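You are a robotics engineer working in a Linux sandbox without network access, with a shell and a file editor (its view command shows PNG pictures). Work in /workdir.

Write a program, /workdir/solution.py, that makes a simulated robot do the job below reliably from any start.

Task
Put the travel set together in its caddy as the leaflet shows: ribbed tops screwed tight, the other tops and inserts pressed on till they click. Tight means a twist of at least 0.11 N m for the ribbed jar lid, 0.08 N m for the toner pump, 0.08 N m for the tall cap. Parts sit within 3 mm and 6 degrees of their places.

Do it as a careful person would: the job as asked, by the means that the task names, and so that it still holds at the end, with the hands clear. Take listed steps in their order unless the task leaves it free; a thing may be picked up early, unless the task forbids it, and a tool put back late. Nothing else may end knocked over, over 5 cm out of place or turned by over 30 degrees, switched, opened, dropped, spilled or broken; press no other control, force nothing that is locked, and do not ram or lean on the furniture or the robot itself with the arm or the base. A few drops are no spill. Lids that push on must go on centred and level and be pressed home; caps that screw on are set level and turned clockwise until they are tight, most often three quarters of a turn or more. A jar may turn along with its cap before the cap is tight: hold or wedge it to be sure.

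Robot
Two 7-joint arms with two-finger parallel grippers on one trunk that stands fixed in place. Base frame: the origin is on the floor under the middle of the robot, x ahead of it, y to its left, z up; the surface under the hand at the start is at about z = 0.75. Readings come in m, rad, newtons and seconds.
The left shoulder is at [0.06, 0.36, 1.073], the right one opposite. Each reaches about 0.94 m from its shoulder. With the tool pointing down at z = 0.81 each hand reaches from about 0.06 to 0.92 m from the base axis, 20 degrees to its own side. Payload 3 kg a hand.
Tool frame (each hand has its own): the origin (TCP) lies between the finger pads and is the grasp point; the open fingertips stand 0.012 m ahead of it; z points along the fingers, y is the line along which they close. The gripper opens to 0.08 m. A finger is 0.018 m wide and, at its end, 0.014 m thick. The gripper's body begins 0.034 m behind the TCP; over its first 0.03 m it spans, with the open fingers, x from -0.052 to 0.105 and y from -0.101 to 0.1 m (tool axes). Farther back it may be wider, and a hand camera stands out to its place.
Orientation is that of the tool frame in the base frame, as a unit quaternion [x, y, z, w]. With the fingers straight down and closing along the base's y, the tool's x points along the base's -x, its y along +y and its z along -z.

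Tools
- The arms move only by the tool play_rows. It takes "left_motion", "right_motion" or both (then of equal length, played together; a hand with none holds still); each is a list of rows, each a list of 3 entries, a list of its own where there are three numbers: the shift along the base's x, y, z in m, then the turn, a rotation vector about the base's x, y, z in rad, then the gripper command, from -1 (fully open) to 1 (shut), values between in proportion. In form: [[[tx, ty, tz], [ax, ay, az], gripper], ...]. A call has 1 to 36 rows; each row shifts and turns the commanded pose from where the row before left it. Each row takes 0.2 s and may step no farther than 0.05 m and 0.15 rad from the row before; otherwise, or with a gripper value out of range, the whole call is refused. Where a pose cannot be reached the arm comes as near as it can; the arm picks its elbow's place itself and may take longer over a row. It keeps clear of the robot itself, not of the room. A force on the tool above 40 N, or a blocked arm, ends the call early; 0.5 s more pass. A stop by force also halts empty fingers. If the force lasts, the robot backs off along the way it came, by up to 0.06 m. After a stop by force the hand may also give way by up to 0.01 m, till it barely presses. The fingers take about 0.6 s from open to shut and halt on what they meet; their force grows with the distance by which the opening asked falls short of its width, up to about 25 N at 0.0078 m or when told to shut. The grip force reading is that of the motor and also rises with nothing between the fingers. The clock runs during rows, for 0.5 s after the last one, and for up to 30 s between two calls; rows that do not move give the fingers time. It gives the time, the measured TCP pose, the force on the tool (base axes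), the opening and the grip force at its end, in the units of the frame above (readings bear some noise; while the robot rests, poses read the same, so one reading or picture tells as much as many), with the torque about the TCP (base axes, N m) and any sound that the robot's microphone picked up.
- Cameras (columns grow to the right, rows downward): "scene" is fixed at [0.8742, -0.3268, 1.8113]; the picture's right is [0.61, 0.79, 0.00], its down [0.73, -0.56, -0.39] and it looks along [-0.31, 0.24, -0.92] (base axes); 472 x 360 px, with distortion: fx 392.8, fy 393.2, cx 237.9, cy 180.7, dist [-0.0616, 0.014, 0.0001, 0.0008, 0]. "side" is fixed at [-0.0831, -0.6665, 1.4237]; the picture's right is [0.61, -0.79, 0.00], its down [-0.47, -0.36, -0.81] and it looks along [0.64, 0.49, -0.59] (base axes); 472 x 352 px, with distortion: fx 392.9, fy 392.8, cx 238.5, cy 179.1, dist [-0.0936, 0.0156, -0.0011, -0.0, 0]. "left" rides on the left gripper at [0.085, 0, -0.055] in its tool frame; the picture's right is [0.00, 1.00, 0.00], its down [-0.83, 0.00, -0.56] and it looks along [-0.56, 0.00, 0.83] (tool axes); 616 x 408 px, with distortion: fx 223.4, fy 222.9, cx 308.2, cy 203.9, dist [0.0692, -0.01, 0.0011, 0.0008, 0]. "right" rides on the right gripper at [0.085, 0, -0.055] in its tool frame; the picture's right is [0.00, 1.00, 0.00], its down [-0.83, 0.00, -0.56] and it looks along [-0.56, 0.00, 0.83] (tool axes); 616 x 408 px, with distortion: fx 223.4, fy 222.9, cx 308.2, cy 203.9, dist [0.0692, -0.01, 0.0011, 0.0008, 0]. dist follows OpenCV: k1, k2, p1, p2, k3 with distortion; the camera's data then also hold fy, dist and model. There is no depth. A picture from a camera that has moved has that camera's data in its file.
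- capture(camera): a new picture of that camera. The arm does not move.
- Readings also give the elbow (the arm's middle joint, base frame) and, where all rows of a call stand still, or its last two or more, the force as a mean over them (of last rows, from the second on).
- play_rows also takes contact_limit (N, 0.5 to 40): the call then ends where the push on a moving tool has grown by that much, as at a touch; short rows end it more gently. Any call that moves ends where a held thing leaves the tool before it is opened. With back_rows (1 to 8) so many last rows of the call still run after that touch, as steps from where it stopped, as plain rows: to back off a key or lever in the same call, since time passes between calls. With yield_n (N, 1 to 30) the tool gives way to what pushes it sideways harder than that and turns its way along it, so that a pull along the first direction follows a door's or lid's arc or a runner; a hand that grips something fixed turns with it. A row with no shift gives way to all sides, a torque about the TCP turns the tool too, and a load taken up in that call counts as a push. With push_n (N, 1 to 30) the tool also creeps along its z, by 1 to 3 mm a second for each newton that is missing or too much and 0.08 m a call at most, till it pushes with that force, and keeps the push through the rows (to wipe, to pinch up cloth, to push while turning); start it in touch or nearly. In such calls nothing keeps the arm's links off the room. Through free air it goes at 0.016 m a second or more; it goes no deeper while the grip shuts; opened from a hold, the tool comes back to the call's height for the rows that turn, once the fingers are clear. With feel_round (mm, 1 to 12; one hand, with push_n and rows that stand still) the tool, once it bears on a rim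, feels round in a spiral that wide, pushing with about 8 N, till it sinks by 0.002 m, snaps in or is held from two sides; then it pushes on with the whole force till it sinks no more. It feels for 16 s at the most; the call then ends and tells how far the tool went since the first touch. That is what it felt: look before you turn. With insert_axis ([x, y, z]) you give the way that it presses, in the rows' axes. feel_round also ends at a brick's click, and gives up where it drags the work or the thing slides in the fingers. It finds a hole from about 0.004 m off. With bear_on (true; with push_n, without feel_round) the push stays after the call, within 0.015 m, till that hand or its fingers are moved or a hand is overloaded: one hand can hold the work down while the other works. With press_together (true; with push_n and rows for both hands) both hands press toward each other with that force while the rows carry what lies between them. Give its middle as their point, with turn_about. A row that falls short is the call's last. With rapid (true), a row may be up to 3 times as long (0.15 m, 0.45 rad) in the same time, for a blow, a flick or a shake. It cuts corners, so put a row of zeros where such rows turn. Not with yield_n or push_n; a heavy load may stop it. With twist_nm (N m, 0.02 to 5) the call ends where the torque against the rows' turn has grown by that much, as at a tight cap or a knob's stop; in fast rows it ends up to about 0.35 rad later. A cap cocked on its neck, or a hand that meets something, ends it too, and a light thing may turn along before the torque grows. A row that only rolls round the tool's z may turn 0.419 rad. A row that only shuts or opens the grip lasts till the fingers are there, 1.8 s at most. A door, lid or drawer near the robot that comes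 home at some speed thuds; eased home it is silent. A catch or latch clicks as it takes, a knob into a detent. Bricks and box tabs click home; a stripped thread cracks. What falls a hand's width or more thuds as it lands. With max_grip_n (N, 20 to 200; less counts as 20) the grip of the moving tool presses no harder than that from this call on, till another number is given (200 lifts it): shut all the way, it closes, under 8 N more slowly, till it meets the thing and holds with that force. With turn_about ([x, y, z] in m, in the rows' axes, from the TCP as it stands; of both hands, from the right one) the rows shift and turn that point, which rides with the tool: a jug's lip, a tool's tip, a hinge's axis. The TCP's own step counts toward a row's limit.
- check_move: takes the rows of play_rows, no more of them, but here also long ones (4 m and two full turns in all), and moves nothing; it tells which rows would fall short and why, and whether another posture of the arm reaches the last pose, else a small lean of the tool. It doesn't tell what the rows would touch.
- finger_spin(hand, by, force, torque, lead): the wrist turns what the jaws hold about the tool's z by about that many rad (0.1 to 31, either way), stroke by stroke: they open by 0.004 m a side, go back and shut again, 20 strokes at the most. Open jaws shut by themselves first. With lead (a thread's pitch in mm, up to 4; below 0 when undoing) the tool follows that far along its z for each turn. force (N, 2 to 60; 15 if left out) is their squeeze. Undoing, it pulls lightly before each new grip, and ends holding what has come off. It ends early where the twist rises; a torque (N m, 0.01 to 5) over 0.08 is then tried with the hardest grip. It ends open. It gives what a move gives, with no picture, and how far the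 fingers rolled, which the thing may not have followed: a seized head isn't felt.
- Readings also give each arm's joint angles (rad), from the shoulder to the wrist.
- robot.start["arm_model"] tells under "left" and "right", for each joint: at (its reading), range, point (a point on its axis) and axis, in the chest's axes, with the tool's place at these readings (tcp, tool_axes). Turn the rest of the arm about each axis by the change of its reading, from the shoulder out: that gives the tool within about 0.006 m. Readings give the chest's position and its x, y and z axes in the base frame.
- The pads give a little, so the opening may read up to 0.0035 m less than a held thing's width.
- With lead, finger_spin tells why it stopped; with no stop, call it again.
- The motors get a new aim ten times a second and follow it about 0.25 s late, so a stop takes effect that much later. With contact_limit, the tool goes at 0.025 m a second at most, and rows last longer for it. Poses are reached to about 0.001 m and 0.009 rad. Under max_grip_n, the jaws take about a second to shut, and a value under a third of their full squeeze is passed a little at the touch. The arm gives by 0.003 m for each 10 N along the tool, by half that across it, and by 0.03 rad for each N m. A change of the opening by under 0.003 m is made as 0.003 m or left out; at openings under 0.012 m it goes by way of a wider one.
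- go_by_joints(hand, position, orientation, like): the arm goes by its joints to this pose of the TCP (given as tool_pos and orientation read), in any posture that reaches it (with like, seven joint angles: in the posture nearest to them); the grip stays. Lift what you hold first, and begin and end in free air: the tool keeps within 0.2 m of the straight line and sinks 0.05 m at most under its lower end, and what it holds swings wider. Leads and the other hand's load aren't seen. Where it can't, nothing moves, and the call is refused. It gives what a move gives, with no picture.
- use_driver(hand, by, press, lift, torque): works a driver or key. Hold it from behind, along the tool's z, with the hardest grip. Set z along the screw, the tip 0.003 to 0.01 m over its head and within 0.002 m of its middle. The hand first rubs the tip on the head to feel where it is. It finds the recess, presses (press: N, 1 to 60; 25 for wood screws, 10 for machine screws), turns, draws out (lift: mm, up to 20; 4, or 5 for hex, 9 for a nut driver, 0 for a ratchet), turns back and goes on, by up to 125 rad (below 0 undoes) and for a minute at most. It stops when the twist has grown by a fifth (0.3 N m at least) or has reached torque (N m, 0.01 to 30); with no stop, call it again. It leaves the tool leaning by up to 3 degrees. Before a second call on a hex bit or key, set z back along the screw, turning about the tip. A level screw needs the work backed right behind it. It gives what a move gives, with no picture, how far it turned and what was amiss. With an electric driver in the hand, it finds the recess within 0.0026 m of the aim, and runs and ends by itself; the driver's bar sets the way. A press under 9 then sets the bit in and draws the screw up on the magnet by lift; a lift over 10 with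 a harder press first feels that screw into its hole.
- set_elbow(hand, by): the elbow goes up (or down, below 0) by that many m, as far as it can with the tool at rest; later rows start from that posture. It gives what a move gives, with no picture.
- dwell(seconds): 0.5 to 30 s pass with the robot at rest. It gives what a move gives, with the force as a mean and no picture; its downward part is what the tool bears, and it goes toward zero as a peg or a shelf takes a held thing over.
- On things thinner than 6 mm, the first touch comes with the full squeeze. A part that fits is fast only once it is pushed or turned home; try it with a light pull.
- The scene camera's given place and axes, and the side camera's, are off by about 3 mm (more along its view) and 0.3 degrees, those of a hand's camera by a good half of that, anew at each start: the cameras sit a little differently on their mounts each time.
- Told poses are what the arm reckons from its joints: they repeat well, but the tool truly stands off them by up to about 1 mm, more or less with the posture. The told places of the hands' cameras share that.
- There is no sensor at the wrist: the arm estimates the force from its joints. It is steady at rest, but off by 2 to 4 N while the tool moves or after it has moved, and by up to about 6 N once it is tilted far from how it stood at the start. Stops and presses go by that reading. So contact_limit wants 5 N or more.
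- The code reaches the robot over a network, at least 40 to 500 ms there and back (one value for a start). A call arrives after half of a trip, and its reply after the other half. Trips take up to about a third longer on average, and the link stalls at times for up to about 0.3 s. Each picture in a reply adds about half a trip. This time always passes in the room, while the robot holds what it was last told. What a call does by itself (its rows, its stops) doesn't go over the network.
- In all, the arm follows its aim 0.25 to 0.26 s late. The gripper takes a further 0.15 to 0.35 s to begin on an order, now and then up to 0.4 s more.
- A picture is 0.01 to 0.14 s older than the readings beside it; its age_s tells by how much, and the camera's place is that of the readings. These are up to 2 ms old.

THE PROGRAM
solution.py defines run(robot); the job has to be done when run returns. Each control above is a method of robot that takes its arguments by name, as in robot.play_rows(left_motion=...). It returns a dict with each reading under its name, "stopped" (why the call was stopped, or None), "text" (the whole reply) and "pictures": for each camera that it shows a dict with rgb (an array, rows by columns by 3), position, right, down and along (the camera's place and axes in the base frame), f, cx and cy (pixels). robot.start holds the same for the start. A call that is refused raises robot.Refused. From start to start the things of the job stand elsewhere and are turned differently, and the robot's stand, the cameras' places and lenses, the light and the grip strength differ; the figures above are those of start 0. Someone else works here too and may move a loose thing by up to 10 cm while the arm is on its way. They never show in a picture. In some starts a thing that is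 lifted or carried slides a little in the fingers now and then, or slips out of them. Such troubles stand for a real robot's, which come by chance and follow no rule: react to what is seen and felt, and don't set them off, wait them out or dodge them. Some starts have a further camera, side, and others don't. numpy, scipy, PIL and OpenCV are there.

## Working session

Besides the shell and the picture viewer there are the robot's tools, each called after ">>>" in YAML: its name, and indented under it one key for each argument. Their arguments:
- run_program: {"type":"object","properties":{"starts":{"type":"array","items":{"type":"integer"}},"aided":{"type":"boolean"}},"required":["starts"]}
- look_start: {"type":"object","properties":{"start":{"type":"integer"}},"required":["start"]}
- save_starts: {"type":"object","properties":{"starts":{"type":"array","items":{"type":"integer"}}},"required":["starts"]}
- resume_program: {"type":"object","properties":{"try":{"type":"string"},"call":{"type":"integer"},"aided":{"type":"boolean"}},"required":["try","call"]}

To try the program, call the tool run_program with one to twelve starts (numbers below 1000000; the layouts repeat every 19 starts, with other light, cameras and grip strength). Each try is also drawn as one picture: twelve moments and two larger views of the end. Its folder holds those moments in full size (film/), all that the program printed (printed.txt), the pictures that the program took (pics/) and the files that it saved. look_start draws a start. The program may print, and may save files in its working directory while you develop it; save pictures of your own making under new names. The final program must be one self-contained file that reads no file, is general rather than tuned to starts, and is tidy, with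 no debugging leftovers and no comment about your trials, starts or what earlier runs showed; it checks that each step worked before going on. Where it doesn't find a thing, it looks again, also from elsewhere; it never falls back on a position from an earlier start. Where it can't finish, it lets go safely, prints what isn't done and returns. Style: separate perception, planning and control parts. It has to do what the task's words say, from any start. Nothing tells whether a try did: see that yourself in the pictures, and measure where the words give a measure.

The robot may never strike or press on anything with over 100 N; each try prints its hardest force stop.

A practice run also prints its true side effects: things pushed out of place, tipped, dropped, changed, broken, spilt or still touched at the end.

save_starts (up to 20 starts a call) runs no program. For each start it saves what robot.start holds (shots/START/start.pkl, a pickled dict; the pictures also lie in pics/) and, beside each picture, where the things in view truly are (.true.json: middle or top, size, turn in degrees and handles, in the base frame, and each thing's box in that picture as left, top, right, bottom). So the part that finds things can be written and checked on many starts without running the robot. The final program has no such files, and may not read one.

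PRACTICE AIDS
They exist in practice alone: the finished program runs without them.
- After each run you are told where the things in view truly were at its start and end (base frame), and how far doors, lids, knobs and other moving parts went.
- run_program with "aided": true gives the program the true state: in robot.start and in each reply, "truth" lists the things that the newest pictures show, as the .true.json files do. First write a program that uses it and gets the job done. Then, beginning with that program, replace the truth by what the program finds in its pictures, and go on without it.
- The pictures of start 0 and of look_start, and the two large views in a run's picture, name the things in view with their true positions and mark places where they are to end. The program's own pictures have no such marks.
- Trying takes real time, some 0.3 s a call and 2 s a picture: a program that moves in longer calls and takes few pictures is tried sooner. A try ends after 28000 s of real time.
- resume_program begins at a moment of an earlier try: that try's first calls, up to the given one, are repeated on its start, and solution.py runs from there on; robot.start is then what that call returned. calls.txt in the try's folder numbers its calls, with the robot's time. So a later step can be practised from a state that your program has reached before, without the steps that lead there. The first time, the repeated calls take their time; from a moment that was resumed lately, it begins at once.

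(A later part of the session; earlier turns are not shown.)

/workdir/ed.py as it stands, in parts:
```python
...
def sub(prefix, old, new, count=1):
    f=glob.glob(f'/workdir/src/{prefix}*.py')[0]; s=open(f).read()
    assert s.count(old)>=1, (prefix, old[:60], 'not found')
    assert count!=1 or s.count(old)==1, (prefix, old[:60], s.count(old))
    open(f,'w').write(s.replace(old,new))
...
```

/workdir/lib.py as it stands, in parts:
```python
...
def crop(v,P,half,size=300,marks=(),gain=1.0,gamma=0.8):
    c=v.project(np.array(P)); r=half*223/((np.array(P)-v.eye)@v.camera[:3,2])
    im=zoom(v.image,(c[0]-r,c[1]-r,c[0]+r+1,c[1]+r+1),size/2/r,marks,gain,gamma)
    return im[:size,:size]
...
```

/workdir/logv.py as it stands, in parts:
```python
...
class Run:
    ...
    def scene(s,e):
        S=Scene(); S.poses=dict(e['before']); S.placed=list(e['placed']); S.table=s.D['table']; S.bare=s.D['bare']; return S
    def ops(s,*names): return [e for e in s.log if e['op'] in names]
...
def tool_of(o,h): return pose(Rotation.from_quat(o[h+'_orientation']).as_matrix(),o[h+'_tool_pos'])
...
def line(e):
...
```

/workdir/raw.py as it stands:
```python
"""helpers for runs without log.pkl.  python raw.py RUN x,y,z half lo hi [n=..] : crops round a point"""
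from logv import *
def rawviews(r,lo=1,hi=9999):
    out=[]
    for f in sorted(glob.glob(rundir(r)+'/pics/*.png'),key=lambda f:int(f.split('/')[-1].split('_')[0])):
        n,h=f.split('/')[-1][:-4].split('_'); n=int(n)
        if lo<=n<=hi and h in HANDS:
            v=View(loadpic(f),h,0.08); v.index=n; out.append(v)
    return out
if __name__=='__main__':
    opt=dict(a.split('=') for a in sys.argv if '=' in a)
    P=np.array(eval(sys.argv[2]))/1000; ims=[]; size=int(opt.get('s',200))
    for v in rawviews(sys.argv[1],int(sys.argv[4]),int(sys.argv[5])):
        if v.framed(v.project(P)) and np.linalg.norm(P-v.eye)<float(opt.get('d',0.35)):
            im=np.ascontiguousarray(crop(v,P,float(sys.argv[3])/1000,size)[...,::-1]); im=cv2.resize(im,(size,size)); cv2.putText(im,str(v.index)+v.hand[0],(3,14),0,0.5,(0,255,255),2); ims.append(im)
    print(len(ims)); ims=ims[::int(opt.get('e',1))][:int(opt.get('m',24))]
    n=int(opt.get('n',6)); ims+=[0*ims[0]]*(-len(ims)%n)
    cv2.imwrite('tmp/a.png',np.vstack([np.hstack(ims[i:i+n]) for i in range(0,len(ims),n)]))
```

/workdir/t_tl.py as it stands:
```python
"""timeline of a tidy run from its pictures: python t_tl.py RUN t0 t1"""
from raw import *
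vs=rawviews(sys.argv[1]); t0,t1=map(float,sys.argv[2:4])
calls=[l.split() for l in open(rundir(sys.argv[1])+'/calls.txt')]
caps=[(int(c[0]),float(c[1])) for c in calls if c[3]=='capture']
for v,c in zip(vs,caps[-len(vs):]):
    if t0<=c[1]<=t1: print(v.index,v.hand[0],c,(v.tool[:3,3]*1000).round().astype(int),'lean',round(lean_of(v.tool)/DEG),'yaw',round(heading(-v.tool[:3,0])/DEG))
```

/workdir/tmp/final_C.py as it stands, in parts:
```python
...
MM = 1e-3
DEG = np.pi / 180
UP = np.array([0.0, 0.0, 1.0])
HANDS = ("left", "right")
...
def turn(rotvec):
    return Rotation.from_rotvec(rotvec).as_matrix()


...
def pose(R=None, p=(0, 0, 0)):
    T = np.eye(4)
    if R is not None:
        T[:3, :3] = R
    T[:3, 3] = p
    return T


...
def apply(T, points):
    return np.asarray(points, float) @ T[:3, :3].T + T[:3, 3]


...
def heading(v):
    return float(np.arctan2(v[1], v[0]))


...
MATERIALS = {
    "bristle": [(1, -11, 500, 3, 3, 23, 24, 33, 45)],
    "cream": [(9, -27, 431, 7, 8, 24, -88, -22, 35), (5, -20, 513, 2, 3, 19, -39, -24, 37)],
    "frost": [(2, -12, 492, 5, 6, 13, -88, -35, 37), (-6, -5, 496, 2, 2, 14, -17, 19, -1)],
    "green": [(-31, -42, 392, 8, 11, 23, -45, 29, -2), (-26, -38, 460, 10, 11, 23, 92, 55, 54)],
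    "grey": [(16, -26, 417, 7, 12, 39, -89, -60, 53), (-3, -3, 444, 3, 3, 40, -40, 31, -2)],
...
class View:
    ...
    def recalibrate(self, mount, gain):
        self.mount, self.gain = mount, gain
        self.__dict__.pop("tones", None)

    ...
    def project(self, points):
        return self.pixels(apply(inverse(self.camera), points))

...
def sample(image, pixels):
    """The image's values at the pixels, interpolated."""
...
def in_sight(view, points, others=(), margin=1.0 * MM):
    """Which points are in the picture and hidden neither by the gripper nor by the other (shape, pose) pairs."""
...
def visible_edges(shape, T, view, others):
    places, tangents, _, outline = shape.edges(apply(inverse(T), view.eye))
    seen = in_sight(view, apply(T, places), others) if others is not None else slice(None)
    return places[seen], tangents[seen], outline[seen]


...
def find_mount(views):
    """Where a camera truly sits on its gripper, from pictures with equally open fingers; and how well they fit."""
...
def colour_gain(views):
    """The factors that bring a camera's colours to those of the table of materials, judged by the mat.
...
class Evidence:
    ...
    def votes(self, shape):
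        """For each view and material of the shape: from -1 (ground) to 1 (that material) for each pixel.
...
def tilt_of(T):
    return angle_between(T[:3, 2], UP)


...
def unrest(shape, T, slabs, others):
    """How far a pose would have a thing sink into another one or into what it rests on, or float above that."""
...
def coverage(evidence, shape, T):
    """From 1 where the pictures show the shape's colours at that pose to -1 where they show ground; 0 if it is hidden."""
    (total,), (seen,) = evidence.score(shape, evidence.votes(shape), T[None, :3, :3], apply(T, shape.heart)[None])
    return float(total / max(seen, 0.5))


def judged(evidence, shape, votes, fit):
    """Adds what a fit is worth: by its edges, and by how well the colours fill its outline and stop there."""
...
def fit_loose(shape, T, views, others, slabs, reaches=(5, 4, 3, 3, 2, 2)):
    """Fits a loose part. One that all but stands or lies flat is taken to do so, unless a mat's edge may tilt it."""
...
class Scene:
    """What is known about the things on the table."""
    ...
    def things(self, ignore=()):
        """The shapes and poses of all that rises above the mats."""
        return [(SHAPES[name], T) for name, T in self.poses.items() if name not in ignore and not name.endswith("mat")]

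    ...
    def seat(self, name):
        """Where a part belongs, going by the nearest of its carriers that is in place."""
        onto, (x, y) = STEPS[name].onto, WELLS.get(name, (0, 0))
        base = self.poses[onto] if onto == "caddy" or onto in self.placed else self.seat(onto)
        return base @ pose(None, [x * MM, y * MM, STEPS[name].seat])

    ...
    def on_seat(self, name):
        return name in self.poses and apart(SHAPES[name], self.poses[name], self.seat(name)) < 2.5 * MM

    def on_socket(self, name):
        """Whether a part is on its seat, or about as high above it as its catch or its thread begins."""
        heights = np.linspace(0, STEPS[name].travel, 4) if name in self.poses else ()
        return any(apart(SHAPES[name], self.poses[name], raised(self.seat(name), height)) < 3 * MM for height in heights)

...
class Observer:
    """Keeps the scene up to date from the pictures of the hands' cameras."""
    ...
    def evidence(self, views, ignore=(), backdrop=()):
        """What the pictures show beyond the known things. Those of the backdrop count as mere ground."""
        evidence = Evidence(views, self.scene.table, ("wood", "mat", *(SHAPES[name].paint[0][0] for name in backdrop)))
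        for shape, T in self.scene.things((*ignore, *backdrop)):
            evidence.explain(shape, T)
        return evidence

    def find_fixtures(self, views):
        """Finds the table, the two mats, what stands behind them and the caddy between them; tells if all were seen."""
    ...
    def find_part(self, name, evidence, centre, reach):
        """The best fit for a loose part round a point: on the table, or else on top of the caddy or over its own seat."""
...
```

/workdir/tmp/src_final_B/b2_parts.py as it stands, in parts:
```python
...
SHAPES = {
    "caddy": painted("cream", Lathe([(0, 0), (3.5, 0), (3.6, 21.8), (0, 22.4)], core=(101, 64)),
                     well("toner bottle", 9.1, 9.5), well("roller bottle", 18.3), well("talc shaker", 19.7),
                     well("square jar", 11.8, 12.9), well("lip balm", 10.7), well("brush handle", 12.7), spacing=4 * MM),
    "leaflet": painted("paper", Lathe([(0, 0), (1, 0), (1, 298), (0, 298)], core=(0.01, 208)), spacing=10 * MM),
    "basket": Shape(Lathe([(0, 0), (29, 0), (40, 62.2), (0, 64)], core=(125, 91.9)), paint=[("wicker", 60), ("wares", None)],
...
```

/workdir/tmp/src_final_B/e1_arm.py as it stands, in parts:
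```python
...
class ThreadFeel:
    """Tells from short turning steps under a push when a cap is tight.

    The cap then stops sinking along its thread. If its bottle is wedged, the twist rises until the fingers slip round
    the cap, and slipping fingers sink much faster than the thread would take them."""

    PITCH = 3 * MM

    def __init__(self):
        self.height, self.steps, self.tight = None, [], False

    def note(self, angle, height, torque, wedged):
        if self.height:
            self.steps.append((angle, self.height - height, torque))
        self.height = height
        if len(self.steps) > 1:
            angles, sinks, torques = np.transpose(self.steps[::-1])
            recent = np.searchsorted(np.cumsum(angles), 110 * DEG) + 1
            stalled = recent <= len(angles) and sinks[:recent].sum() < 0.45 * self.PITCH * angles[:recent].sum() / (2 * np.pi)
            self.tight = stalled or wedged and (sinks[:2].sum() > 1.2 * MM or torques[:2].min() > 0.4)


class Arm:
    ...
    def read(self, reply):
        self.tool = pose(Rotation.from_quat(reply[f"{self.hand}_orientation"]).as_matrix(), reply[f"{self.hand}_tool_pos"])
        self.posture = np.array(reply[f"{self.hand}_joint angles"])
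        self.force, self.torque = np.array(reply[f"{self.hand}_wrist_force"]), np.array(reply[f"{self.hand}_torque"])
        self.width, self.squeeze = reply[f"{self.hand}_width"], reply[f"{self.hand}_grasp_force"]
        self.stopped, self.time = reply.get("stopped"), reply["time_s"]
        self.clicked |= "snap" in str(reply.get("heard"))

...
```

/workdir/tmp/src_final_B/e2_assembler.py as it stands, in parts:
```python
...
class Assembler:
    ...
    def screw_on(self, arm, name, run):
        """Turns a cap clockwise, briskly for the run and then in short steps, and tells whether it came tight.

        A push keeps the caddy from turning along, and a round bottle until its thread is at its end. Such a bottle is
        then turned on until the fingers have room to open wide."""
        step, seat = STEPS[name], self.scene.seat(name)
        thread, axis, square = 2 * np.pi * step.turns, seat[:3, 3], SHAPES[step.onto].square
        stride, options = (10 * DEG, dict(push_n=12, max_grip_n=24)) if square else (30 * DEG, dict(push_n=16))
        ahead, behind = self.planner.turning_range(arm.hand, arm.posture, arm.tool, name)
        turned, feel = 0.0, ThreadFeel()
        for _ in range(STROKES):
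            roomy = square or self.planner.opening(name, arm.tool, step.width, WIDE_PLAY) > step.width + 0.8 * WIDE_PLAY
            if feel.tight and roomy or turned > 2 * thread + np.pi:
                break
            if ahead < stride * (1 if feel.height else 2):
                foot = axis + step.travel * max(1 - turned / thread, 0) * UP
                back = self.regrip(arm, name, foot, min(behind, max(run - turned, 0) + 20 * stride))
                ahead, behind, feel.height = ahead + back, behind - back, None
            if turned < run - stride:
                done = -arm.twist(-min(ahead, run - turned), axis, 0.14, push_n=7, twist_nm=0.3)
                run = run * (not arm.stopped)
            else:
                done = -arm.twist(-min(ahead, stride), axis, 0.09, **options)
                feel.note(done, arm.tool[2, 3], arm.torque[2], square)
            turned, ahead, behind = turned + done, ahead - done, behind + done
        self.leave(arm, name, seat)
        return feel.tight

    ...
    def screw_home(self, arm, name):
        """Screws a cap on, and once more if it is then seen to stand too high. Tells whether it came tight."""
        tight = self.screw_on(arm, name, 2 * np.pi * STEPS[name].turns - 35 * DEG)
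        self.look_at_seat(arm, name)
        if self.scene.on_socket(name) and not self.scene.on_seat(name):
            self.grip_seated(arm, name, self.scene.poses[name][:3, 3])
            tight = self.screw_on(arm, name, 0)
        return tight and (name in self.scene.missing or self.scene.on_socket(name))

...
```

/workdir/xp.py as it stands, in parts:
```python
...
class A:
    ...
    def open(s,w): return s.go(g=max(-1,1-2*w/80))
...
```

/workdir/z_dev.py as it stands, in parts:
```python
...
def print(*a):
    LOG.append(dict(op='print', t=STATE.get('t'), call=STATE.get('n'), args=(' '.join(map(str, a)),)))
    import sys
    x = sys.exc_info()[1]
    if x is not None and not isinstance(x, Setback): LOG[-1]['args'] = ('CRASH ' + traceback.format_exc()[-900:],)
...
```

View /workdir/runs/046_start226/film.png

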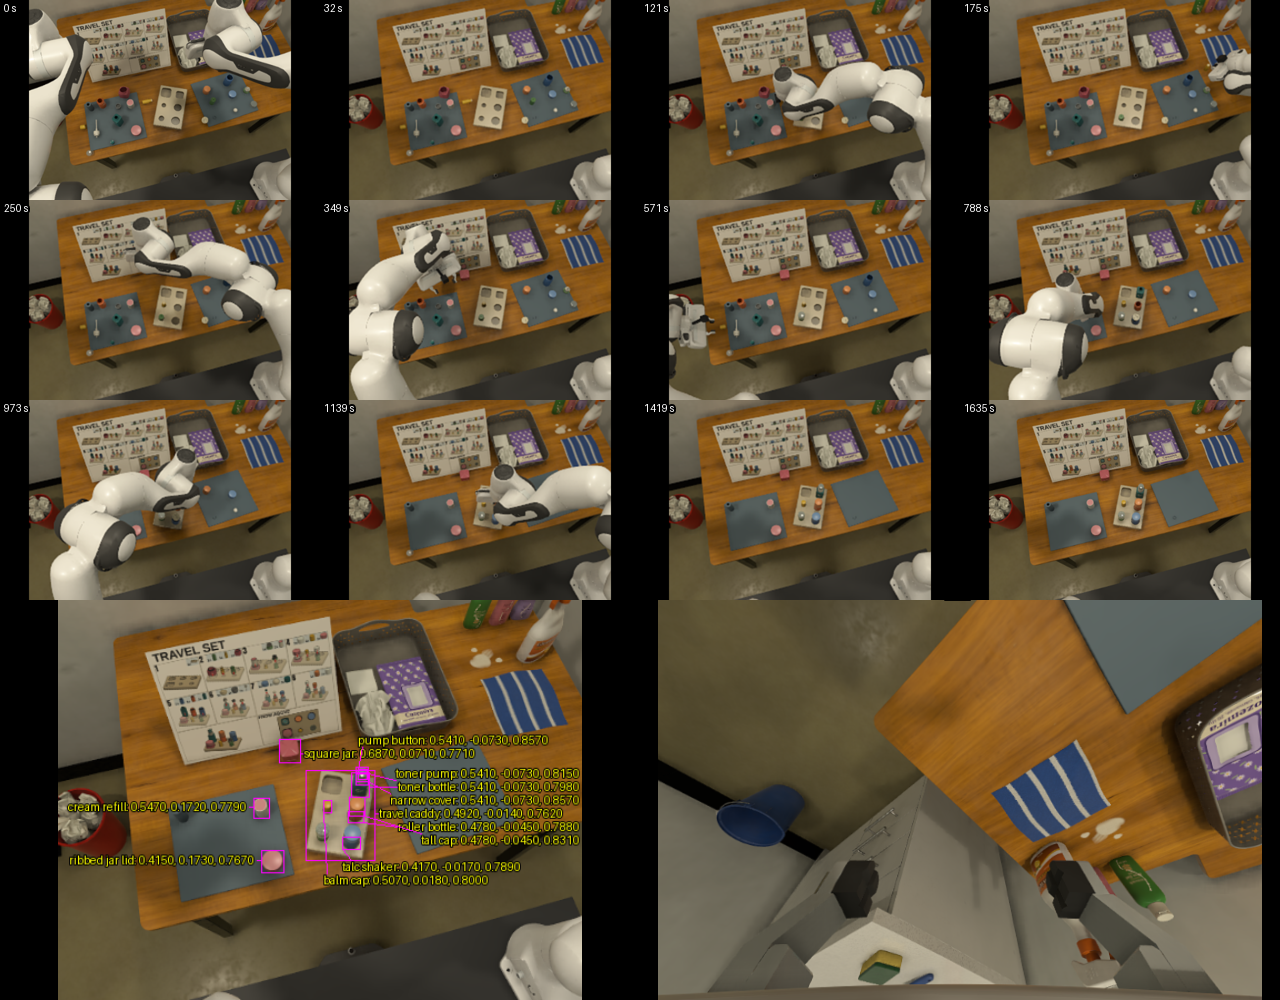

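```bash
cd /workdir && sed -n 320,362p runs/046_start230/calls.txt | awk '{printf "%s:%s ",$1,$2}'; echo; cat src/c5_scene.py | sed -n 1,175p; python raw.py 46_226 687,71,771 70 100 900 d=0.3 m=18 e=2
```

```text
320:622.1 321:624.5 322:624.7 323:627.4 324:634.0 325:637.0 326:638.0 327:639.1 328:640.2 329:641.3 330:642.4 331:643.5 332:644.6 333:645.6 334:646.5 335:648.0 336:649.5 337:655.2 338:656.5 339:658.0 340:659.0 341:660.1 342:661.2 343:662.3 344:663.4 345:664.6 346:666.0 347:667.1 348:668.2 349:669.1 350:670.6 351:671.9 352:673.6 353:673.8 354:675.6 355:678.5 356:680.0 357:681.5 358:683.0 359:684.2 360:685.9 361:686.1 362:689.8 
def bare_ground(views, table, mats):
    """Points of the table top and its mats, each with the radius of the empty ground round it."""
    cell = 5 * MM
    grid, within = raster(table, cell, 3 * cell)
    places, total = np.dstack([grid, np.full(grid.shape[:2], (TABLE + MAT) / 2)]), 0
    for view in views:
        tones = sample(view.tones, view.project(places))
        seen = in_sight(view, places.reshape(-1, 3)).reshape(grid.shape[:2])
        total = total + seen * np.where(likeness(tones, "wood") + likeness(tones, "mat") > 4 * STRAY, 1, -0.7)
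    empty = (total > 0) | (floor_under(places, mats) > TABLE)
    empty = cv2.morphologyEx(empty.astype(np.uint8), cv2.MORPH_CLOSE, np.ones((3, 3)))
    inland = cv2.distanceTransform(within.astype(np.uint8), cv2.DIST_L2, 5) * cell - 0.025
    radii = np.minimum(cv2.distanceTransform(empty, cv2.DIST_L2, 5) * cell, inland)
    return places[::3, ::3].reshape(-1, 3), radii[::3, ::3].ravel()


def clutter(points, radii, basket):
    """Columns of points on whatever takes up the ground beside the basket; it may be tall."""
    behind, aside, _ = apply(inverse(basket), points).T
    feet = points[(radii == 0) & (behind > -0.06) & (aside < -0.14)]
    return (feet[:, None] + np.outer(np.arange(0.01, 0.22, 0.025), UP)).reshape(-1, 3)


class Scene:
    """What is known about the things on the table."""

    def __init__(self):
        self.poses = {}
        self.placed = []
        self.doubtful = []
        self.units = []
        self.lifted_out = []
        self.missing = {}
        self.oriented = set()
        self.table = self.bare = None
        self.clutter = np.zeros((0, 3))

    @property
    def mats(self):
        return [(SHAPES[name], self.poses[name]) for name in ("left mat", "right mat") if name in self.poses]

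    @property
    def slabs(self):
        """The flat things on which a part may come to rest."""
        return [*self.mats, (SHAPES["caddy"], self.poses["caddy"])]

    @property
    def loose(self):
        return [name for name in self.poses if name in STEPS and name not in self.placed]

    @property
    def agenda(self):
        """The parts and the units that have yet to be placed, in the leaflet's order."""
        within = {part: name for name in self.units for part in UNITS[name]}
        return list(dict.fromkeys(within.get(name, name) for name in ORDER if name not in self.placed))

    def put(self, name, T):
        """Notes where a part is. The ball always counts as upright."""
        self.poses[name] = pose(None, apply(T, SHAPES[name].middle) - SHAPES[name].middle) if name == "roller ball" else rigid(T)
        self.missing.pop(name, None)

    def lose(self, name, place):
        """Notes that a part has to be looked for round a place."""
        self.poses.pop(name, None)
        self.oriented.discard(name)
        self.placed = [part for part in self.placed if part != name]
        self.missing[name] = place

    def lose_stack(self, stack):
        """Notes that the parts in a well have come out of it. Those that are fast on each other go on as a unit."""
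        place = self.poses[stack[0]][:3, 3]
        for name in stack:
            self.lose(name, place)
        for name in [name for name, parts in UNITS.items() if set(parts) <= set(stack)][-1:]:
            self.missing = {name: place, **{part: spot for part, spot in self.missing.items() if part not in UNITS[name]}}
            self.units.append(name)

    def liftable(self):
        """The units and single parts in the wells that hold together for sure and have not been lifted out before."""
        names = {**{(name,): name for name in ORDER}, **{parts: name for name, parts in UNITS.items()}}
        stacks = (self.stack(name) for name in self.placed if name in WELLS and name not in self.lifted_out)
        return [names[stack] for stack in stacks if stack in names and set(stack).isdisjoint(self.doubtful)]

    def loosen(self, name):
        """Counts a unit or a single part that stands in its well as loose again."""
        parts = UNITS.get(name, (name,))
        self.poses = {**{other: T for other, T in self.poses.items() if other not in parts}, name: self.poses[parts[0]]}
        self.placed = [part for part in self.placed if part not in parts]
        self.units, self.lifted_out = self.units + [name] * (name in UNITS), [*self.lifted_out, *parts]

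    def settle(self, name):
        """Notes that a part or a unit is in its place."""
        seen, self.units = self.poses.pop(name, None), [other for other in self.units if other != name]
        for part in UNITS.get(name, (name,)):
            self.put(part, seen if STEPS[part].onto == "caddy" else self.seat(part))
            self.placed.append(part)

    def carry(self, names, T):
        """Moves things together, so that the first of them gets that pose."""
        motion = T @ inverse(self.poses[names[0]])
        self.poses.update({name: rigid(motion @ self.poses[name]) for name in names})

    def things(self, ignore=()):
        """The shapes and poses of all that rises above the mats."""
        return [(SHAPES[name], T) for name, T in self.poses.items() if name not in ignore and not name.endswith("mat")]

    def obstacles(self, ignore=()):
        """Points on the things; the basket counts as taller for its handles and wares."""
        clouds = [apply(T, shape.sparse_cloud * [1, 1, 1.25 if shape is SHAPES["basket"] else 1])
                  for shape, T in self.things(ignore)]
        return np.vstack([self.clutter, *clouds])

    def seat(self, name):
        """Where a part belongs, going by the nearest of its carriers that is in place."""
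        onto, (x, y) = STEPS[name].onto, WELLS.get(name, (0, 0))
        base = self.poses[onto] if onto == "caddy" or onto in self.placed else self.seat(onto)
        return base @ pose(None, [x * MM, y * MM, STEPS[name].seat])

    def socket(self, name, kind):
        """The pose of a part in its "seat", or of the pump as it hangs in its "stand" or loose in the bottle's "neck"."""
        if kind == "stand":
            return self.poses["pump stand"] @ PUMP_IN_STAND
        return raised(self.seat(name), (kind == "neck") * STEPS[name].travel)

    def on_seat(self, name):
        return name in self.poses and apart(SHAPES[name], self.poses[name], self.seat(name)) < 2.5 * MM

    def on_socket(self, name):
        """Whether a part is on its seat, or about as high above it as its catch or its thread begins."""
        heights = np.linspace(0, STEPS[name].travel, 4) if name in self.poses else ()
        return any(apart(SHAPES[name], self.poses[name], raised(self.seat(name), height)) < 3 * MM for height in heights)

    def holders(self, name, kind):
        """The things that make up the socket of a part."""
        return ("pump stand",) if kind == "stand" else ("caddy", *self.stack(name))

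    def depth(self, name, kind):
        """How far the foot of a part in its socket is below the socket's rim."""
        rim = max(self.poses[part][2, 3] + SHAPES[part].height for part in self.holders(name, kind))
        return rim - self.socket(name, kind)[2, 3]

    def stack(self, name):
        """The parts that are in place in the well where this one belongs, the lowest first."""
        return tuple(part for part in self.placed if well_of(part) == well_of(name))

    def loose_near(self, places, but):
        """The loose parts near any of the places, those first that are the most in a hand's way."""
        gaps = {}
        for name in set(self.loose) - {but}:
            cloud = apply(self.poses[name], SHAPES[name].sparse_cloud)
            distances = np.linalg.norm(cloud[:, None, :2] - np.array(places)[:, :2], axis=2).min(1)
            if distances.min() < 0.13:
                gaps[name] = (distances - 2 * (cloud[:, 2] - TABLE)).min()
        return sorted(gaps, key=gaps.get)

    def free_spots(self, name, shun):
        """A few flat, empty spots with their costs: the more room round them and the nearer to the part, the better."""
        reach, (points, radii) = SHAPES[name].reach, self.bare
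        flat = floor_under(points, self.mats, reach + 6 * MM) == floor_under(points, self.mats, -reach - 6 * MM)
        points = points[flat & (radii > reach + 6 * MM)]
        points[:, 2] = floor_under(points, self.mats)
        gaps = cKDTree(self.obstacles((name,))[:, :2]).query(points[:, :2])[0] - reach
        origin = self.poses.get(name, self.poses["caddy"])[:3, 3]
        costs = 2 * np.linalg.norm(points - origin, axis=1) + 0.03 / np.clip(gaps, MM, 0.12)
        from_mats = np.min([np.abs(apply(inverse(mat), points)[:, :2]).max(1) for _, mat in self.mats], axis=0)
        costs[(gaps < 12 * MM) | (from_mats > 0.3) | (points[:, 0] > self.poses["leaflet"][0, 3])] = np.inf
        for place in shun:
            costs[np.linalg.norm(points[:, :2] - place[:2], axis=1) < 0.14 + reach] = np.inf
        spots = []
        while len(spots) < 12 and np.isfinite(costs).any():
            spots.append((costs.min(), points[costs.argmin()]))
            costs[np.linalg.norm(points - spots[-1][1], axis=1) < 0.06] = np.inf
        return spots


38
```

View /workdir/tmp/a.png

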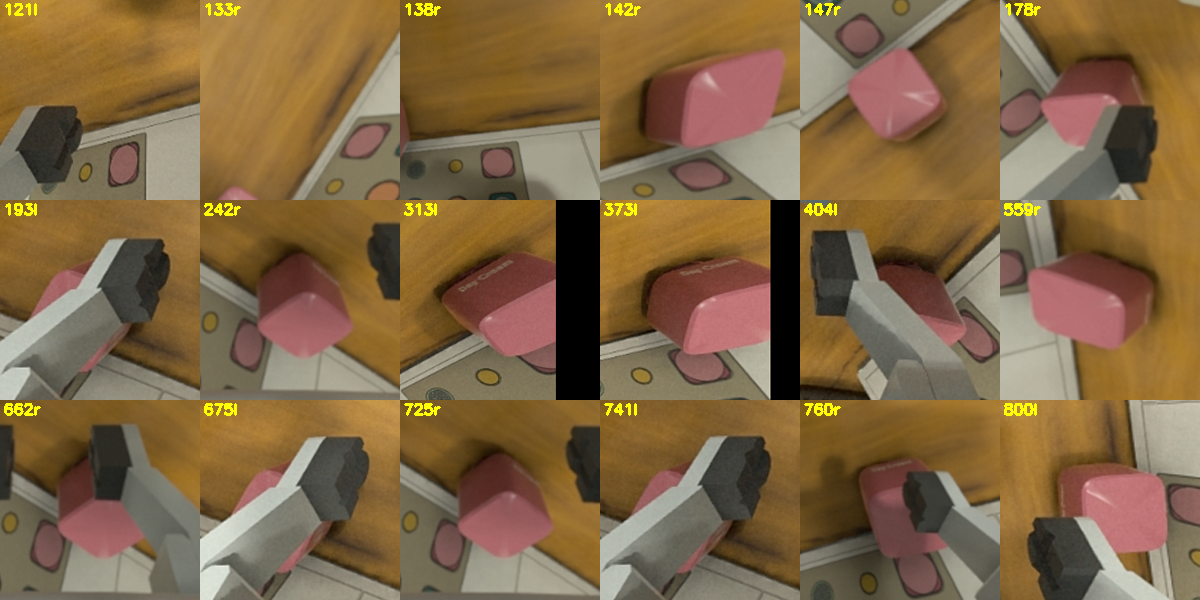

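```bash
cd /workdir; cat src/*.py z_dev.py > solution.py; cat z_dev.py | head -70
```

```text
# ---- development only ----
import pickle, time, traceback, builtins
LOG, PICS, STATE = [], [0], {}
def print(*a):
    LOG.append(dict(op='print', t=STATE.get('t'), call=STATE.get('n'), args=(' '.join(map(str, a)),)))
    import sys
    x = sys.exc_info()[1]
    if x is not None and not isinstance(x, Setback): LOG[-1]['args'] = ('CRASH ' + traceback.format_exc()[-900:],)
def _plain(x):
    if isinstance(x, View): return ('view', x.index, x.hand, x.opening, x.tool, x.mount, x.gain, x.load and (x.load_name, x.load[1]))
    if isinstance(x, Shape): return 'shape'
    if isinstance(x, (list, tuple)): return type(x)(_plain(v) for v in x)
    if isinstance(x, (Arm,)): return x.hand
    if isinstance(x, Transfer): return ('plan', x.name, x.hand, x.tool, x.grip.pose, x.grip.width, x.goals.kind)
    if isinstance(x, Goals): return x.kind
    if isinstance(x, Shove): return ('plan', x.name, x.hand, x.tool, x.shift, np.linalg.norm(x.shift), 'shove')
    if isinstance(x, Exception): return str(x)
    return x
def _wrap(cls, name, scene=True):
    f = getattr(cls, name)
    def g(self, *a, **k):
        S = self.scene; e = dict(op=name, t=STATE.get('t'), call=STATE.get('n'), args=_plain(a), before=dict(S.poses), placed=list(S.placed), truth=STATE.get('truth')); LOG.append(e); c = time.process_time()
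        try:
            r = f(self, *a, **k); e['result'] = _plain(r); return r
        except Exception as x:
            e['error'] = repr(x); raise
        finally:
            e['after'] = dict(S.poses); e['cpu'] = time.process_time() - c; e['t1'] = STATE.get('t'); e['call1'] = STATE.get('n')
    setattr(cls, name, g)
for _n in [n for n in vars(Observer) if not n.startswith('_') and n not in ('evidence', 'CLOSE', 'follow', 'follow_fixture', 'follow_caddy', 'find_part') and callable(getattr(Observer, n))]: _wrap(Observer, _n)
for _n in ('pick', 'insert', 'feel_in', 'set_down', 'click_on', 'screw_on', 'square_up', 'search', 'find_socket', 'place', 'survey', 'put_aside', 'shove', 'leave'):
    if hasattr(Assembler, _n): _wrap(Assembler, _n)
_wrap(Planner, 'next_move')
_look = Arm.look
def look(self):
    v = _look(self); v.index = STATE['n']; v.load_name = self.load; return v
Arm.look = look
class Recorder:
    def __init__(s, robot): s.r = robot; s.start = robot.start; s.Refused = robot.Refused; STATE['n'] = 0
    def __getattr__(s, name):
        def f(**k):
            e = dict(op='call', name=name, k=k); LOG.append(e)
            try: o = getattr(s.r, name)(**k)
            except s.Refused as x:
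                e['refused'] = str(x); raise
            STATE['n'] += 1; STATE['t'] = o.get('time_s', STATE.get('t')); e['call'] = STATE['n']
            if o.get('truth'): STATE['truth'] = o['truth']
            e['reply'] = {a: b for a, b in o.items() if a not in ('pictures', 'arm_model')}
            return o
        return f
_run, _init = run, Assembler.__init__
def init(self, robot): _init(self, robot); STATE['job'] = self
Assembler.__init__ = init
def run(robot):
    try: _run(Recorder(robot))
    except Exception: print('CRASH', traceback.format_exc())
    S = STATE['job'].scene; said = [e['args'][0] for e in LOG if e['op'] == 'print']
    builtins.print('t=%.0f cpu=%.0f setbacks=%d %s' % (STATE['t'], time.process_time(), sum(s.startswith('Setback') for s in said), ' '.join(s[:90] for s in said if not s.startswith('Setback'))))
    pickle.dump(dict(log=LOG, table=S.table, bare=S.bare), open('log.pkl', 'wb'))
```

>>> run_program:
  starts: [230]
  aided: true

```text
start 230: the program ran to its end; ended at 929 s after 494 calls; force stops 0; side effects: none; picture: runs/047_start230/film.png
truly, at the start (base frame, m): travel caddy middle [0.557, -0.102, 0.762], turned -93.0 degrees; square jar middle [0.514, 0.055, 0.776], turned -175.0 degrees; cream refill middle [0.389, 0.123, 0.779], turned -168.0 degrees; toner bottle middle [0.602, 0.198, 0.798], turned 93.0 degrees; lip balm middle [0.576, 0.09, 0.781], turned -180.0 degrees; roller bottle middle [0.543, 0.182, 0.788], turned 123.0 degrees; roller ball middle [0.479, -0.325, 0.766], turned -46.0 degrees; talc shaker middle [0.599, -0.318, 0.789], turned 16.0 degrees; brush handle middle [0.397, -0.435, 0.783], turned 161.0 degrees; ribbed jar lid middle [0.411, 0.03, 0.767], turned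 -155.0 degrees; toner pump middle [0.524, 0.292, 0.769], turned -59.0 degrees; pump button middle [0.438, 0.214, 0.763], turned 90.0 degrees; narrow cover middle [0.443, 0.269, 0.768], turned -59.0 degrees; balm cap middle [0.387, 0.281, 0.767], turned 30.0 degrees; ball holder middle [0.434, 0.172, 0.766], turned -23.0 degrees; tall cap middle [0.47, -0.382, 0.774], turned 142.0 degrees
truly, at the end (base frame, m): travel caddy middle [0.557, -0.102, 0.762], turned -94.0 degrees; square jar middle [0.528, -0.032, 0.776], turned 176.0 degrees; cream refill middle [0.527, -0.032, 0.783], turned 153.0 degrees; toner bottle middle [0.596, -0.036, 0.798], turned 84.0 degrees; lip balm middle [0.524, -0.099, 0.781], turned -154.0 degrees; roller bottle middle [0.591, -0.103, 0.788], turned -109.0 degrees; roller ball middle [0.591, -0.103, 0.833], turned 114.0 degrees; talc shaker middle [0.587, -0.172, 0.789], turned 26.0 degrees; brush handle middle [0.519, -0.167, 0.783], turned -129.0 degrees; ribbed jar lid middle [0.528, -0.032, 0.8], turned 150.0 degrees; toner pump middle [0.596, -0.036, 0.815], turned 66.0 degrees; pump button middle [0.596, -0.036, 0.857], turned 64.0 degrees; narrow cover middle [0.596, -0.036, 0.857], turned -66.0 degrees; balm cap middle [0.524, -0.099, 0.8], turned 17.0 degrees; ball holder middle [0.591, -0.103, 0.823], turned 76.0 degrees; tall cap middle [0.591, -0.103, 0.831], turned -123.0 degrees
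t=929 cpu=82 setbacks=0 The travel set is complete.
```

```bash
cd /workdir; cp tmp/final_C.py solution.py; timeout 60 python - <<'E'
from logv import *
R=Run('47_230')
for e in R.ops('screw_on'):
    print(e['args'][1:],e['result'])
    if e['args'][1]=='toner pump':
        for c in R.log:
            if c['op']=='call' and e['call']<c.get('call',0)<=e['call1']:
                o=c['reply']; h=e['args'][0]; T=tool_of(o,h); print(c['call'],len(c['k'].get(h+'_motion',[])),'z%.2f yaw %.0f Mz %.2f w%.1f'%(T[2,3]*1000,heading(-T[:3,0])/DEG,o[h+'_torque'][2],o[h+'_width']*1000),(o['stopped'] or '')[:30])
for e in R.ops('measure_seated'): print(line(e))
E
```

```text
('jar lid', 7.243116395776467) True
('toner pump', 8.813912722571365) True
316 20 z850.10 yaw 136 Mz -0.03 w25.5 
317 1 z850.20 yaw 136 Mz -0.07 w25.5 
318 2 z849.40 yaw 136 Mz 0.00 w58.8 
319 2 z849.50 yaw 136 Mz -0.02 w35.7 
320 36 z849.70 yaw 58 Mz 0.05 w35.7 
321 1 z849.80 yaw 66 Mz -0.09 w35.7 
322 3 z847.40 yaw 66 Mz -0.11 w35.7 
323 2 z847.60 yaw 66 Mz -0.06 w26.2 
324 36 z846.30 yaw -76 Mz 0.13 w26.2 stopped in row 19 (left hand):
325 2 z846.00 yaw -86 Mz -0.02 w26.2 
326 2 z845.80 yaw -96 Mz -0.11 w26.2 
327 2 z845.70 yaw -106 Mz -0.12 w26.2 
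328 2 z845.50 yaw -116 Mz 0.15 w26.2 
329 2 z845.30 yaw -126 Mz 0.14 w26.2 
330 2 z845.20 yaw -136 Mz 0.08 w26.2 
331 2 z845.10 yaw -146 Mz -0.08 w26.2 
332 2 z845.00 yaw -156 Mz 0.07 w26.2 
333 2 z845.10 yaw -166 Mz 0.03 w26.2 
334 2 z845.00 yaw -176 Mz 0.06 w26.2 
335 2 z845.00 yaw 174 Mz 0.07 w26.2 
336 2 z844.90 yaw 164 Mz -0.19 w26.2 
337 2 z844.80 yaw 154 Mz 0.00 w26.2 
338 2 z844.60 yaw 144 Mz 0.10 w26.2 
339 1 z844.80 yaw 144 Mz 0.00 w26.2 
340 2 z843.40 yaw 144 Mz 0.05 w59.2 
341 2 z843.50 yaw 144 Mz 0.05 w36.0 
342 25 z843.60 yaw -16 Mz -0.04 w36.0 
343 1 z844.80 yaw -16 Mz -0.09 w36.0 
344 2 z844.80 yaw -16 Mz -0.11 w26.2 
345 2 z844.30 yaw -26 Mz -0.12 w26.2 
346 2 z844.30 yaw -36 Mz 0.07 w26.2 
347 2 z844.20 yaw -46 Mz 0.06 w26.2 
348 2 z844.10 yaw -56 Mz 0.10 w26.2 
349 2 z843.90 yaw -66 Mz 0.03 w26.2 
350 2 z843.90 yaw -76 Mz -0.08 w26.2 
351 2 z843.80 yaw -86 Mz 0.01 w26.2 
352 2 z843.80 yaw -96 Mz 0.06 w26.2 
353 2 z843.70 yaw -106 Mz 0.01 w26.2 
354 2 z843.60 yaw -116 Mz 0.20 w26.2 
355 2 z843.50 yaw -126 Mz 0.05 w26.2 
356 2 z843.50 yaw -135 Mz 0.33 w25.9 
357 2 z843.40 yaw -145 Mz 0.13 w26.2 
358 2 z843.00 yaw -156 Mz 0.21 w26.2 
359 2 z842.20 yaw -166 Mz 0.25 w25.9 
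360 1 z842.40 yaw -166 Mz 0.22 w25.9 
361 2 z842.50 yaw -166 Mz -0.02 w59.2 
362 2 z887.40 yaw -166 Mz 0.09 w59.2 
363 2 z887.30 yaw -166 Mz 0.04 w18.9 
('tall cap', 7.243116395776467) True
44 t103 measure_seated brush handle e=[ 0.1 -0.2 -0.3] tilt 1/0
61 t131 measure_seated lip balm e=[-0.4  0.4 -1.3] tilt 1/0
78 t157 measure_seated square jar e=[-0.5 -0.5  0.1] tilt 0/0
113 t218 measure_seated cream refill e=[ 0.  -0.3  0.1] tilt 0/0
181 t354 measure_seated jar lid e=[ 0.9 -0.3  0.2] tilt 1/0
209 t403 measure_seated talc shaker e=[-0.7  0.1 -1. ] tilt 0/0
227 t441 measure_seated roller bottle e=[1.  1.2 0.6] tilt 1/0
244 t469 measure_seated toner bottle e=[ 0.3  0.7 -0.1] tilt 0/0
364 t684 measure_seated toner pump e=[ 0.4  0.  -0.7] tilt 1/0
409 t763 measure_seated roller ball e=[-0.3 -0.2 -0.3] tilt 0/3
467 t877 measure_seated tall cap e=[-0.9  0.3  0.4] tilt 1/0
```

```bash
cd /workdir && timeout 100 python - <<'E'
from raw import *
vs=rawviews('46_226',1,36)
S=Scene(); O=Observer(S); cal={}
for h in HANDS:
    w=[x for x in vs if x.hand==h]; cal[h]=find_mount(w)[0],colour_gain(w)
    for x in w: x.recalibrate(*cal[h])
O.find_fixtures(vs); print(S.poses['leaflet'][:3,3])
for lo,hi in ((140,150),(170,182)):
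    w=rawviews('46_226',lo,hi); print([(x.index,x.hand) for x in w])
    for x in w: x.recalibrate(*cal[x.hand])
    f=O.find_part('square jar',O.evidence(w,('square jar',)),np.array([0.64,0.1,0.76]),0.2)
    print(f.worth,f.support,apply(f.pose,SHAPES['square jar'].middle),tilt_of(f.pose)/DEG)
E
grep -n "square jar" src/b2_parts.py; python t_tl.py 46_226 170 420 | awk '{printf "%s%s(%s%s %s %s)|",$1,$2,$5,$6,$7,$8}' | cut -c1-2200
```

```text
[0.73 0.14 0.75]
[(140, 'right'), (142, 'right'), (144, 'right'), (147, 'right'), (149, 'right')]
0.8299302659183775 0.1904081842437788 [0.69 0.07 0.78] 30.411041436479245
[(170, 'left'), (172, 'left'), (178, 'right'), (180, 'right')]
0.6352728321468151 0.21127840113638294 [0.42 0.17 0.78] 89.99929079191386
38:         "square jar": (-68, -34), "lip balm": (0, -34), "brush handle": (68, -34)}
43:                     well("square jar", 11.8, 12.9), well("lip balm", 10.7), well("brush handle", 12.7), spacing=4 * MM),
49:    "square jar": painted("maroon", body(23.6, 10.9, 31.9, 0.9, 0.5), tube(28, 40.7, 19.5, 16.9, 33)),
97r([656 -424 840])|99r([604 -457 831])|107r([47165 840] lean)|109r([50616 831] lean)|117r([50616 836] lean)|121l([666165 843] lean)|123l([629195 833] lean)|131r([600 -142 920])|133r([694-77 900] lean)|135r([588-4 921] lean)|138r([71940 850] lean)|140r([707-29 840] lean)|142r([679 -134 921])|144r([7039 909] lean)|147r([58769 893] lean)|149r([439 -373 921])|151r([563 -330 909])|153r([506 -150 909])|155r([367 -165 893])|158r([394-20 893] lean)|163l([481395 935] lean)|166l([581390 893] lean)|168l([595176 893] lean)|170l([466139 920] lean)|172l([5104 921] lean)|178r([58111 860] lean)|180r([62427 834] lean)|183r([414 -322 1101])|186l([414 239 1102])|188l([471394 921] lean)|190l([582390 894] lean)|193l([594174 893] lean)|195l([466139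 921] lean)|197l([5114 921] lean)|200r([456 -421 921])|202r([566 -417 893])|205r([579 -202 893])|207r([456 -191 921])|209r([492-56 921] lean)|213l([476370 921] lean)|215l([569304 901] lean)|217l([476211 922] lean)|
```

```bash
cd /workdir && cp -r src tmp/src_final_C && cat > /tmp/edit.py <<'E'
def sub(p,a,b):
    p='/workdir/src/'+p; s=open(p).read(); assert s.count(a)==1,(p,a); open(p,'w').write(s.replace(a,b))
sub('e1_arm.py','''    the cap, and slipping fingers sink much faster than the thread would take them."""''',
'''    the cap, and slipping fingers sink much faster than the thread would take them. The readings of height and twist
    scatter, so a stall or a rise counts only once the cap has been turned about as far as its thread goes."""''')
sub('e1_arm.py','def note(self, angle, height, torque, wedged):','def note(self, angle, height, torque, wedged, far_enough):')
sub('e1_arm.py','''            self.tight = stalled or wedged and (sinks[:2].sum() > 1.2 * MM or torques[:2].min() > 0.4)''',
'''            slipping, strained = wedged and sinks[:2].sum() > 1.2 * MM, wedged and torques[:2].min() > 0.4
            self.tight = slipping or far_enough and (stalled or strained)''')
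sub('e2_assembler.py','turned, feel = 0.0, ThreadFeel()','turned, least, feel = 0.0, run, ThreadFeel()')
sub('e2_assembler.py','arm.torque[2], square)','arm.torque[2], square, turned > least)')
sub('e2_assembler.py','if self.scene.on_socket(name) and not self.scene.on_seat(name):','if self.scene.on_socket(name) and self.scene.poses[name][2, 3] > self.scene.seat(name)[2, 3] + 1.2 * MM:')
E
python /tmp/edit.py; cat src/*.py > tmp/final_D0.py; cat > t_jar.py <<'E'
from raw import *
vs=rawviews('46_226',1,36)
S=Scene(); O=Observer(S); cal={}
for h in HANDS:
    w=[x for x in vs if x.hand==h]; cal[h]=find_mount(w)[0],colour_gain(w)
    for x in w: x.recalibrate(*cal[h])
O.find_fixtures(vs)
sets=[rawviews('46_226',lo,hi) for lo,hi in ((142,147),(178,180),(188,197))]
for w in sets:
    for x in w: x.recalibrate(*cal[x.hand])
P=np.array([0.687,0.071,0.790])+np.random.default_rng(0).uniform(-0.013,0.013,(50,3))*[1,1,0]
t=np.vstack([sample(x.tones,x.project(P[in_sight(x,P)])) for w in sets for x in w]); print(np.median(t,0)*100,t.std(0)*100)
def test():
    for w in sets:
        f=O.find_part('square jar',O.evidence(w,('square jar',)),np.array([0.66,0.06,0.76]),0.12)
        print(round(f.worth,2),round(f.support,2),apply(f.pose,SHAPES['square jar'].middle)*1000,round(tilt_of(f.pose)/DEG))
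test()
m=np.round(np.median(t,0)*100); MATERIALS['maroon'].append((*m,5,3,15,0,0,0)); test()
def attitudes(shape):
    slender = shape.height > 4 * shape.half_width
    tilts = [(15, 4), (60, 6), (90, 20 if slender else 10), (180, shape.height < 3 * shape.half_width)]
    spins = [0, 45 * DEG] if shape.square else [0]
    return [turn(way * UP) @ turn([0, tilt * DEG, 0]) @ turn(spin * UP) for tilt, count in tilts
            for way in np.arange(count) * 2 * np.pi / max(count, 1) for spin in spins[:2 if tilt % 180 < 30 else 1]]
test()
E
timeout 80 python t_jar.py
```

```text
[ 59.65   4.04 484.78] [14.94  3.35 17.06]
0.96 0.29 [687.39  71.23 778.53] 16
0.49 0.22 [722.16  89.44 779.54] 76
0.84 0.3 [704.94  70.5  779.4 ] 38
0.81 0.25 [690.79  76.88 779.59] 50
0.57 0.32 [715.05  96.39 780.09] 98
0.76 0.27 [706.57  72.44 782.75] 33
0.99 0.26 [688.97  71.56 777.42] 17
0.53 0.25 [715.15  87.72 781.74] 35
0.85 0.32 [697.35  69.17 781.71] 44
```

```bash
cd /workdir && sed -i '/^test()$/,$d' t_jar.py && cat >> t_jar.py <<'E'
sh=SHAPES['square jar']; ims=[]
for w in sets:
    ev=O.evidence(w,('square jar',)); best=None
    for yaw in (0,20,40,60,80):
        R=turn(yaw*DEG*UP)@turn([0,np.pi,0]); T=pose(R,np.array([0.687,0.071,0.7705])-R@sh.middle)
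        f=judged(ev,sh,ev.votes(sh),fit_loose(sh,T,w,S.things(),S.slabs))
        if best is None or f.worth>best.worth: best=f
    print(round(best.worth,2),round(best.support,2),best.points,apply(best.pose,sh.middle)*1000,round(tilt_of(best.pose)/DEG),coverage(ev,sh,best.pose),unrest(sh,best.pose,S.slabs,S.things()))
    for x in w[:2]:
        pl=visible_edges(sh,best.pose,x,S.things())[0]
        ims.append(cv2.resize(crop(x,[0.687,0.071,0.771],0.05,300,[(x.project(apply(best.pose,pl)),(0,255,0))]),(300,300))[...,::-1])
cv2.imwrite('tmp/a.png',np.vstack([np.hstack(ims[:3]),np.hstack(ims[3:6])]))
E
timeout 60 python t_jar.py; sed -n 1,200p src/b1_shapes.py | grep -n -A28 "def edges" | head -70
```

```text
[ 59.65   4.04 484.78] [14.94  3.35 17.06]
1.56 0.75 381 [687.28  70.56 770.48] 180 0.44271624170090795 0.0
0.58 0.63 178 [687.72  69.96 770.49] 180 -0.5100956442007505 0.0
1.34 0.81 575 [688.03  71.15 770.57] 180 0.1518767010003743 0.0
180:    def edges(self, eye):
181-        """The edges seen from the eye: places, tangents, outward normals, and which are outlines, not creases."""
182-        place, tangent, before, after = (self.rims[:, i:i + 3] for i in (0, 3, 6, 9))
183-        sight = eye - place
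184-        faces_before, faces_after = (before * sight).sum(1) > 0, (after * sight).sum(1) > 0
185-        outline = (faces_before != faces_after) & (self.rims[:, 12] > 0)
186-        crease = (self.rims[:, 13] > 0) & (self.rims[:, 12] > 0) & faces_before & faces_after
187-        keep = outline | crease
188-        rows = np.vstack([np.c_[place, tangent, unit(before + after)][keep]]
189-                         + [limb for lathe in self.lathes for limb in lathe.limbs(eye, self.spacing)])
190-        is_outline = np.r_[outline[keep], np.ones(len(rows) - keep.sum(), bool)]
191-        seen = ~self.hides(rows[:, :3], eye)
192-        return rows[seen, :3], rows[seen, 3:6], rows[seen, 6:], is_outline[seen]
193-
194-
```

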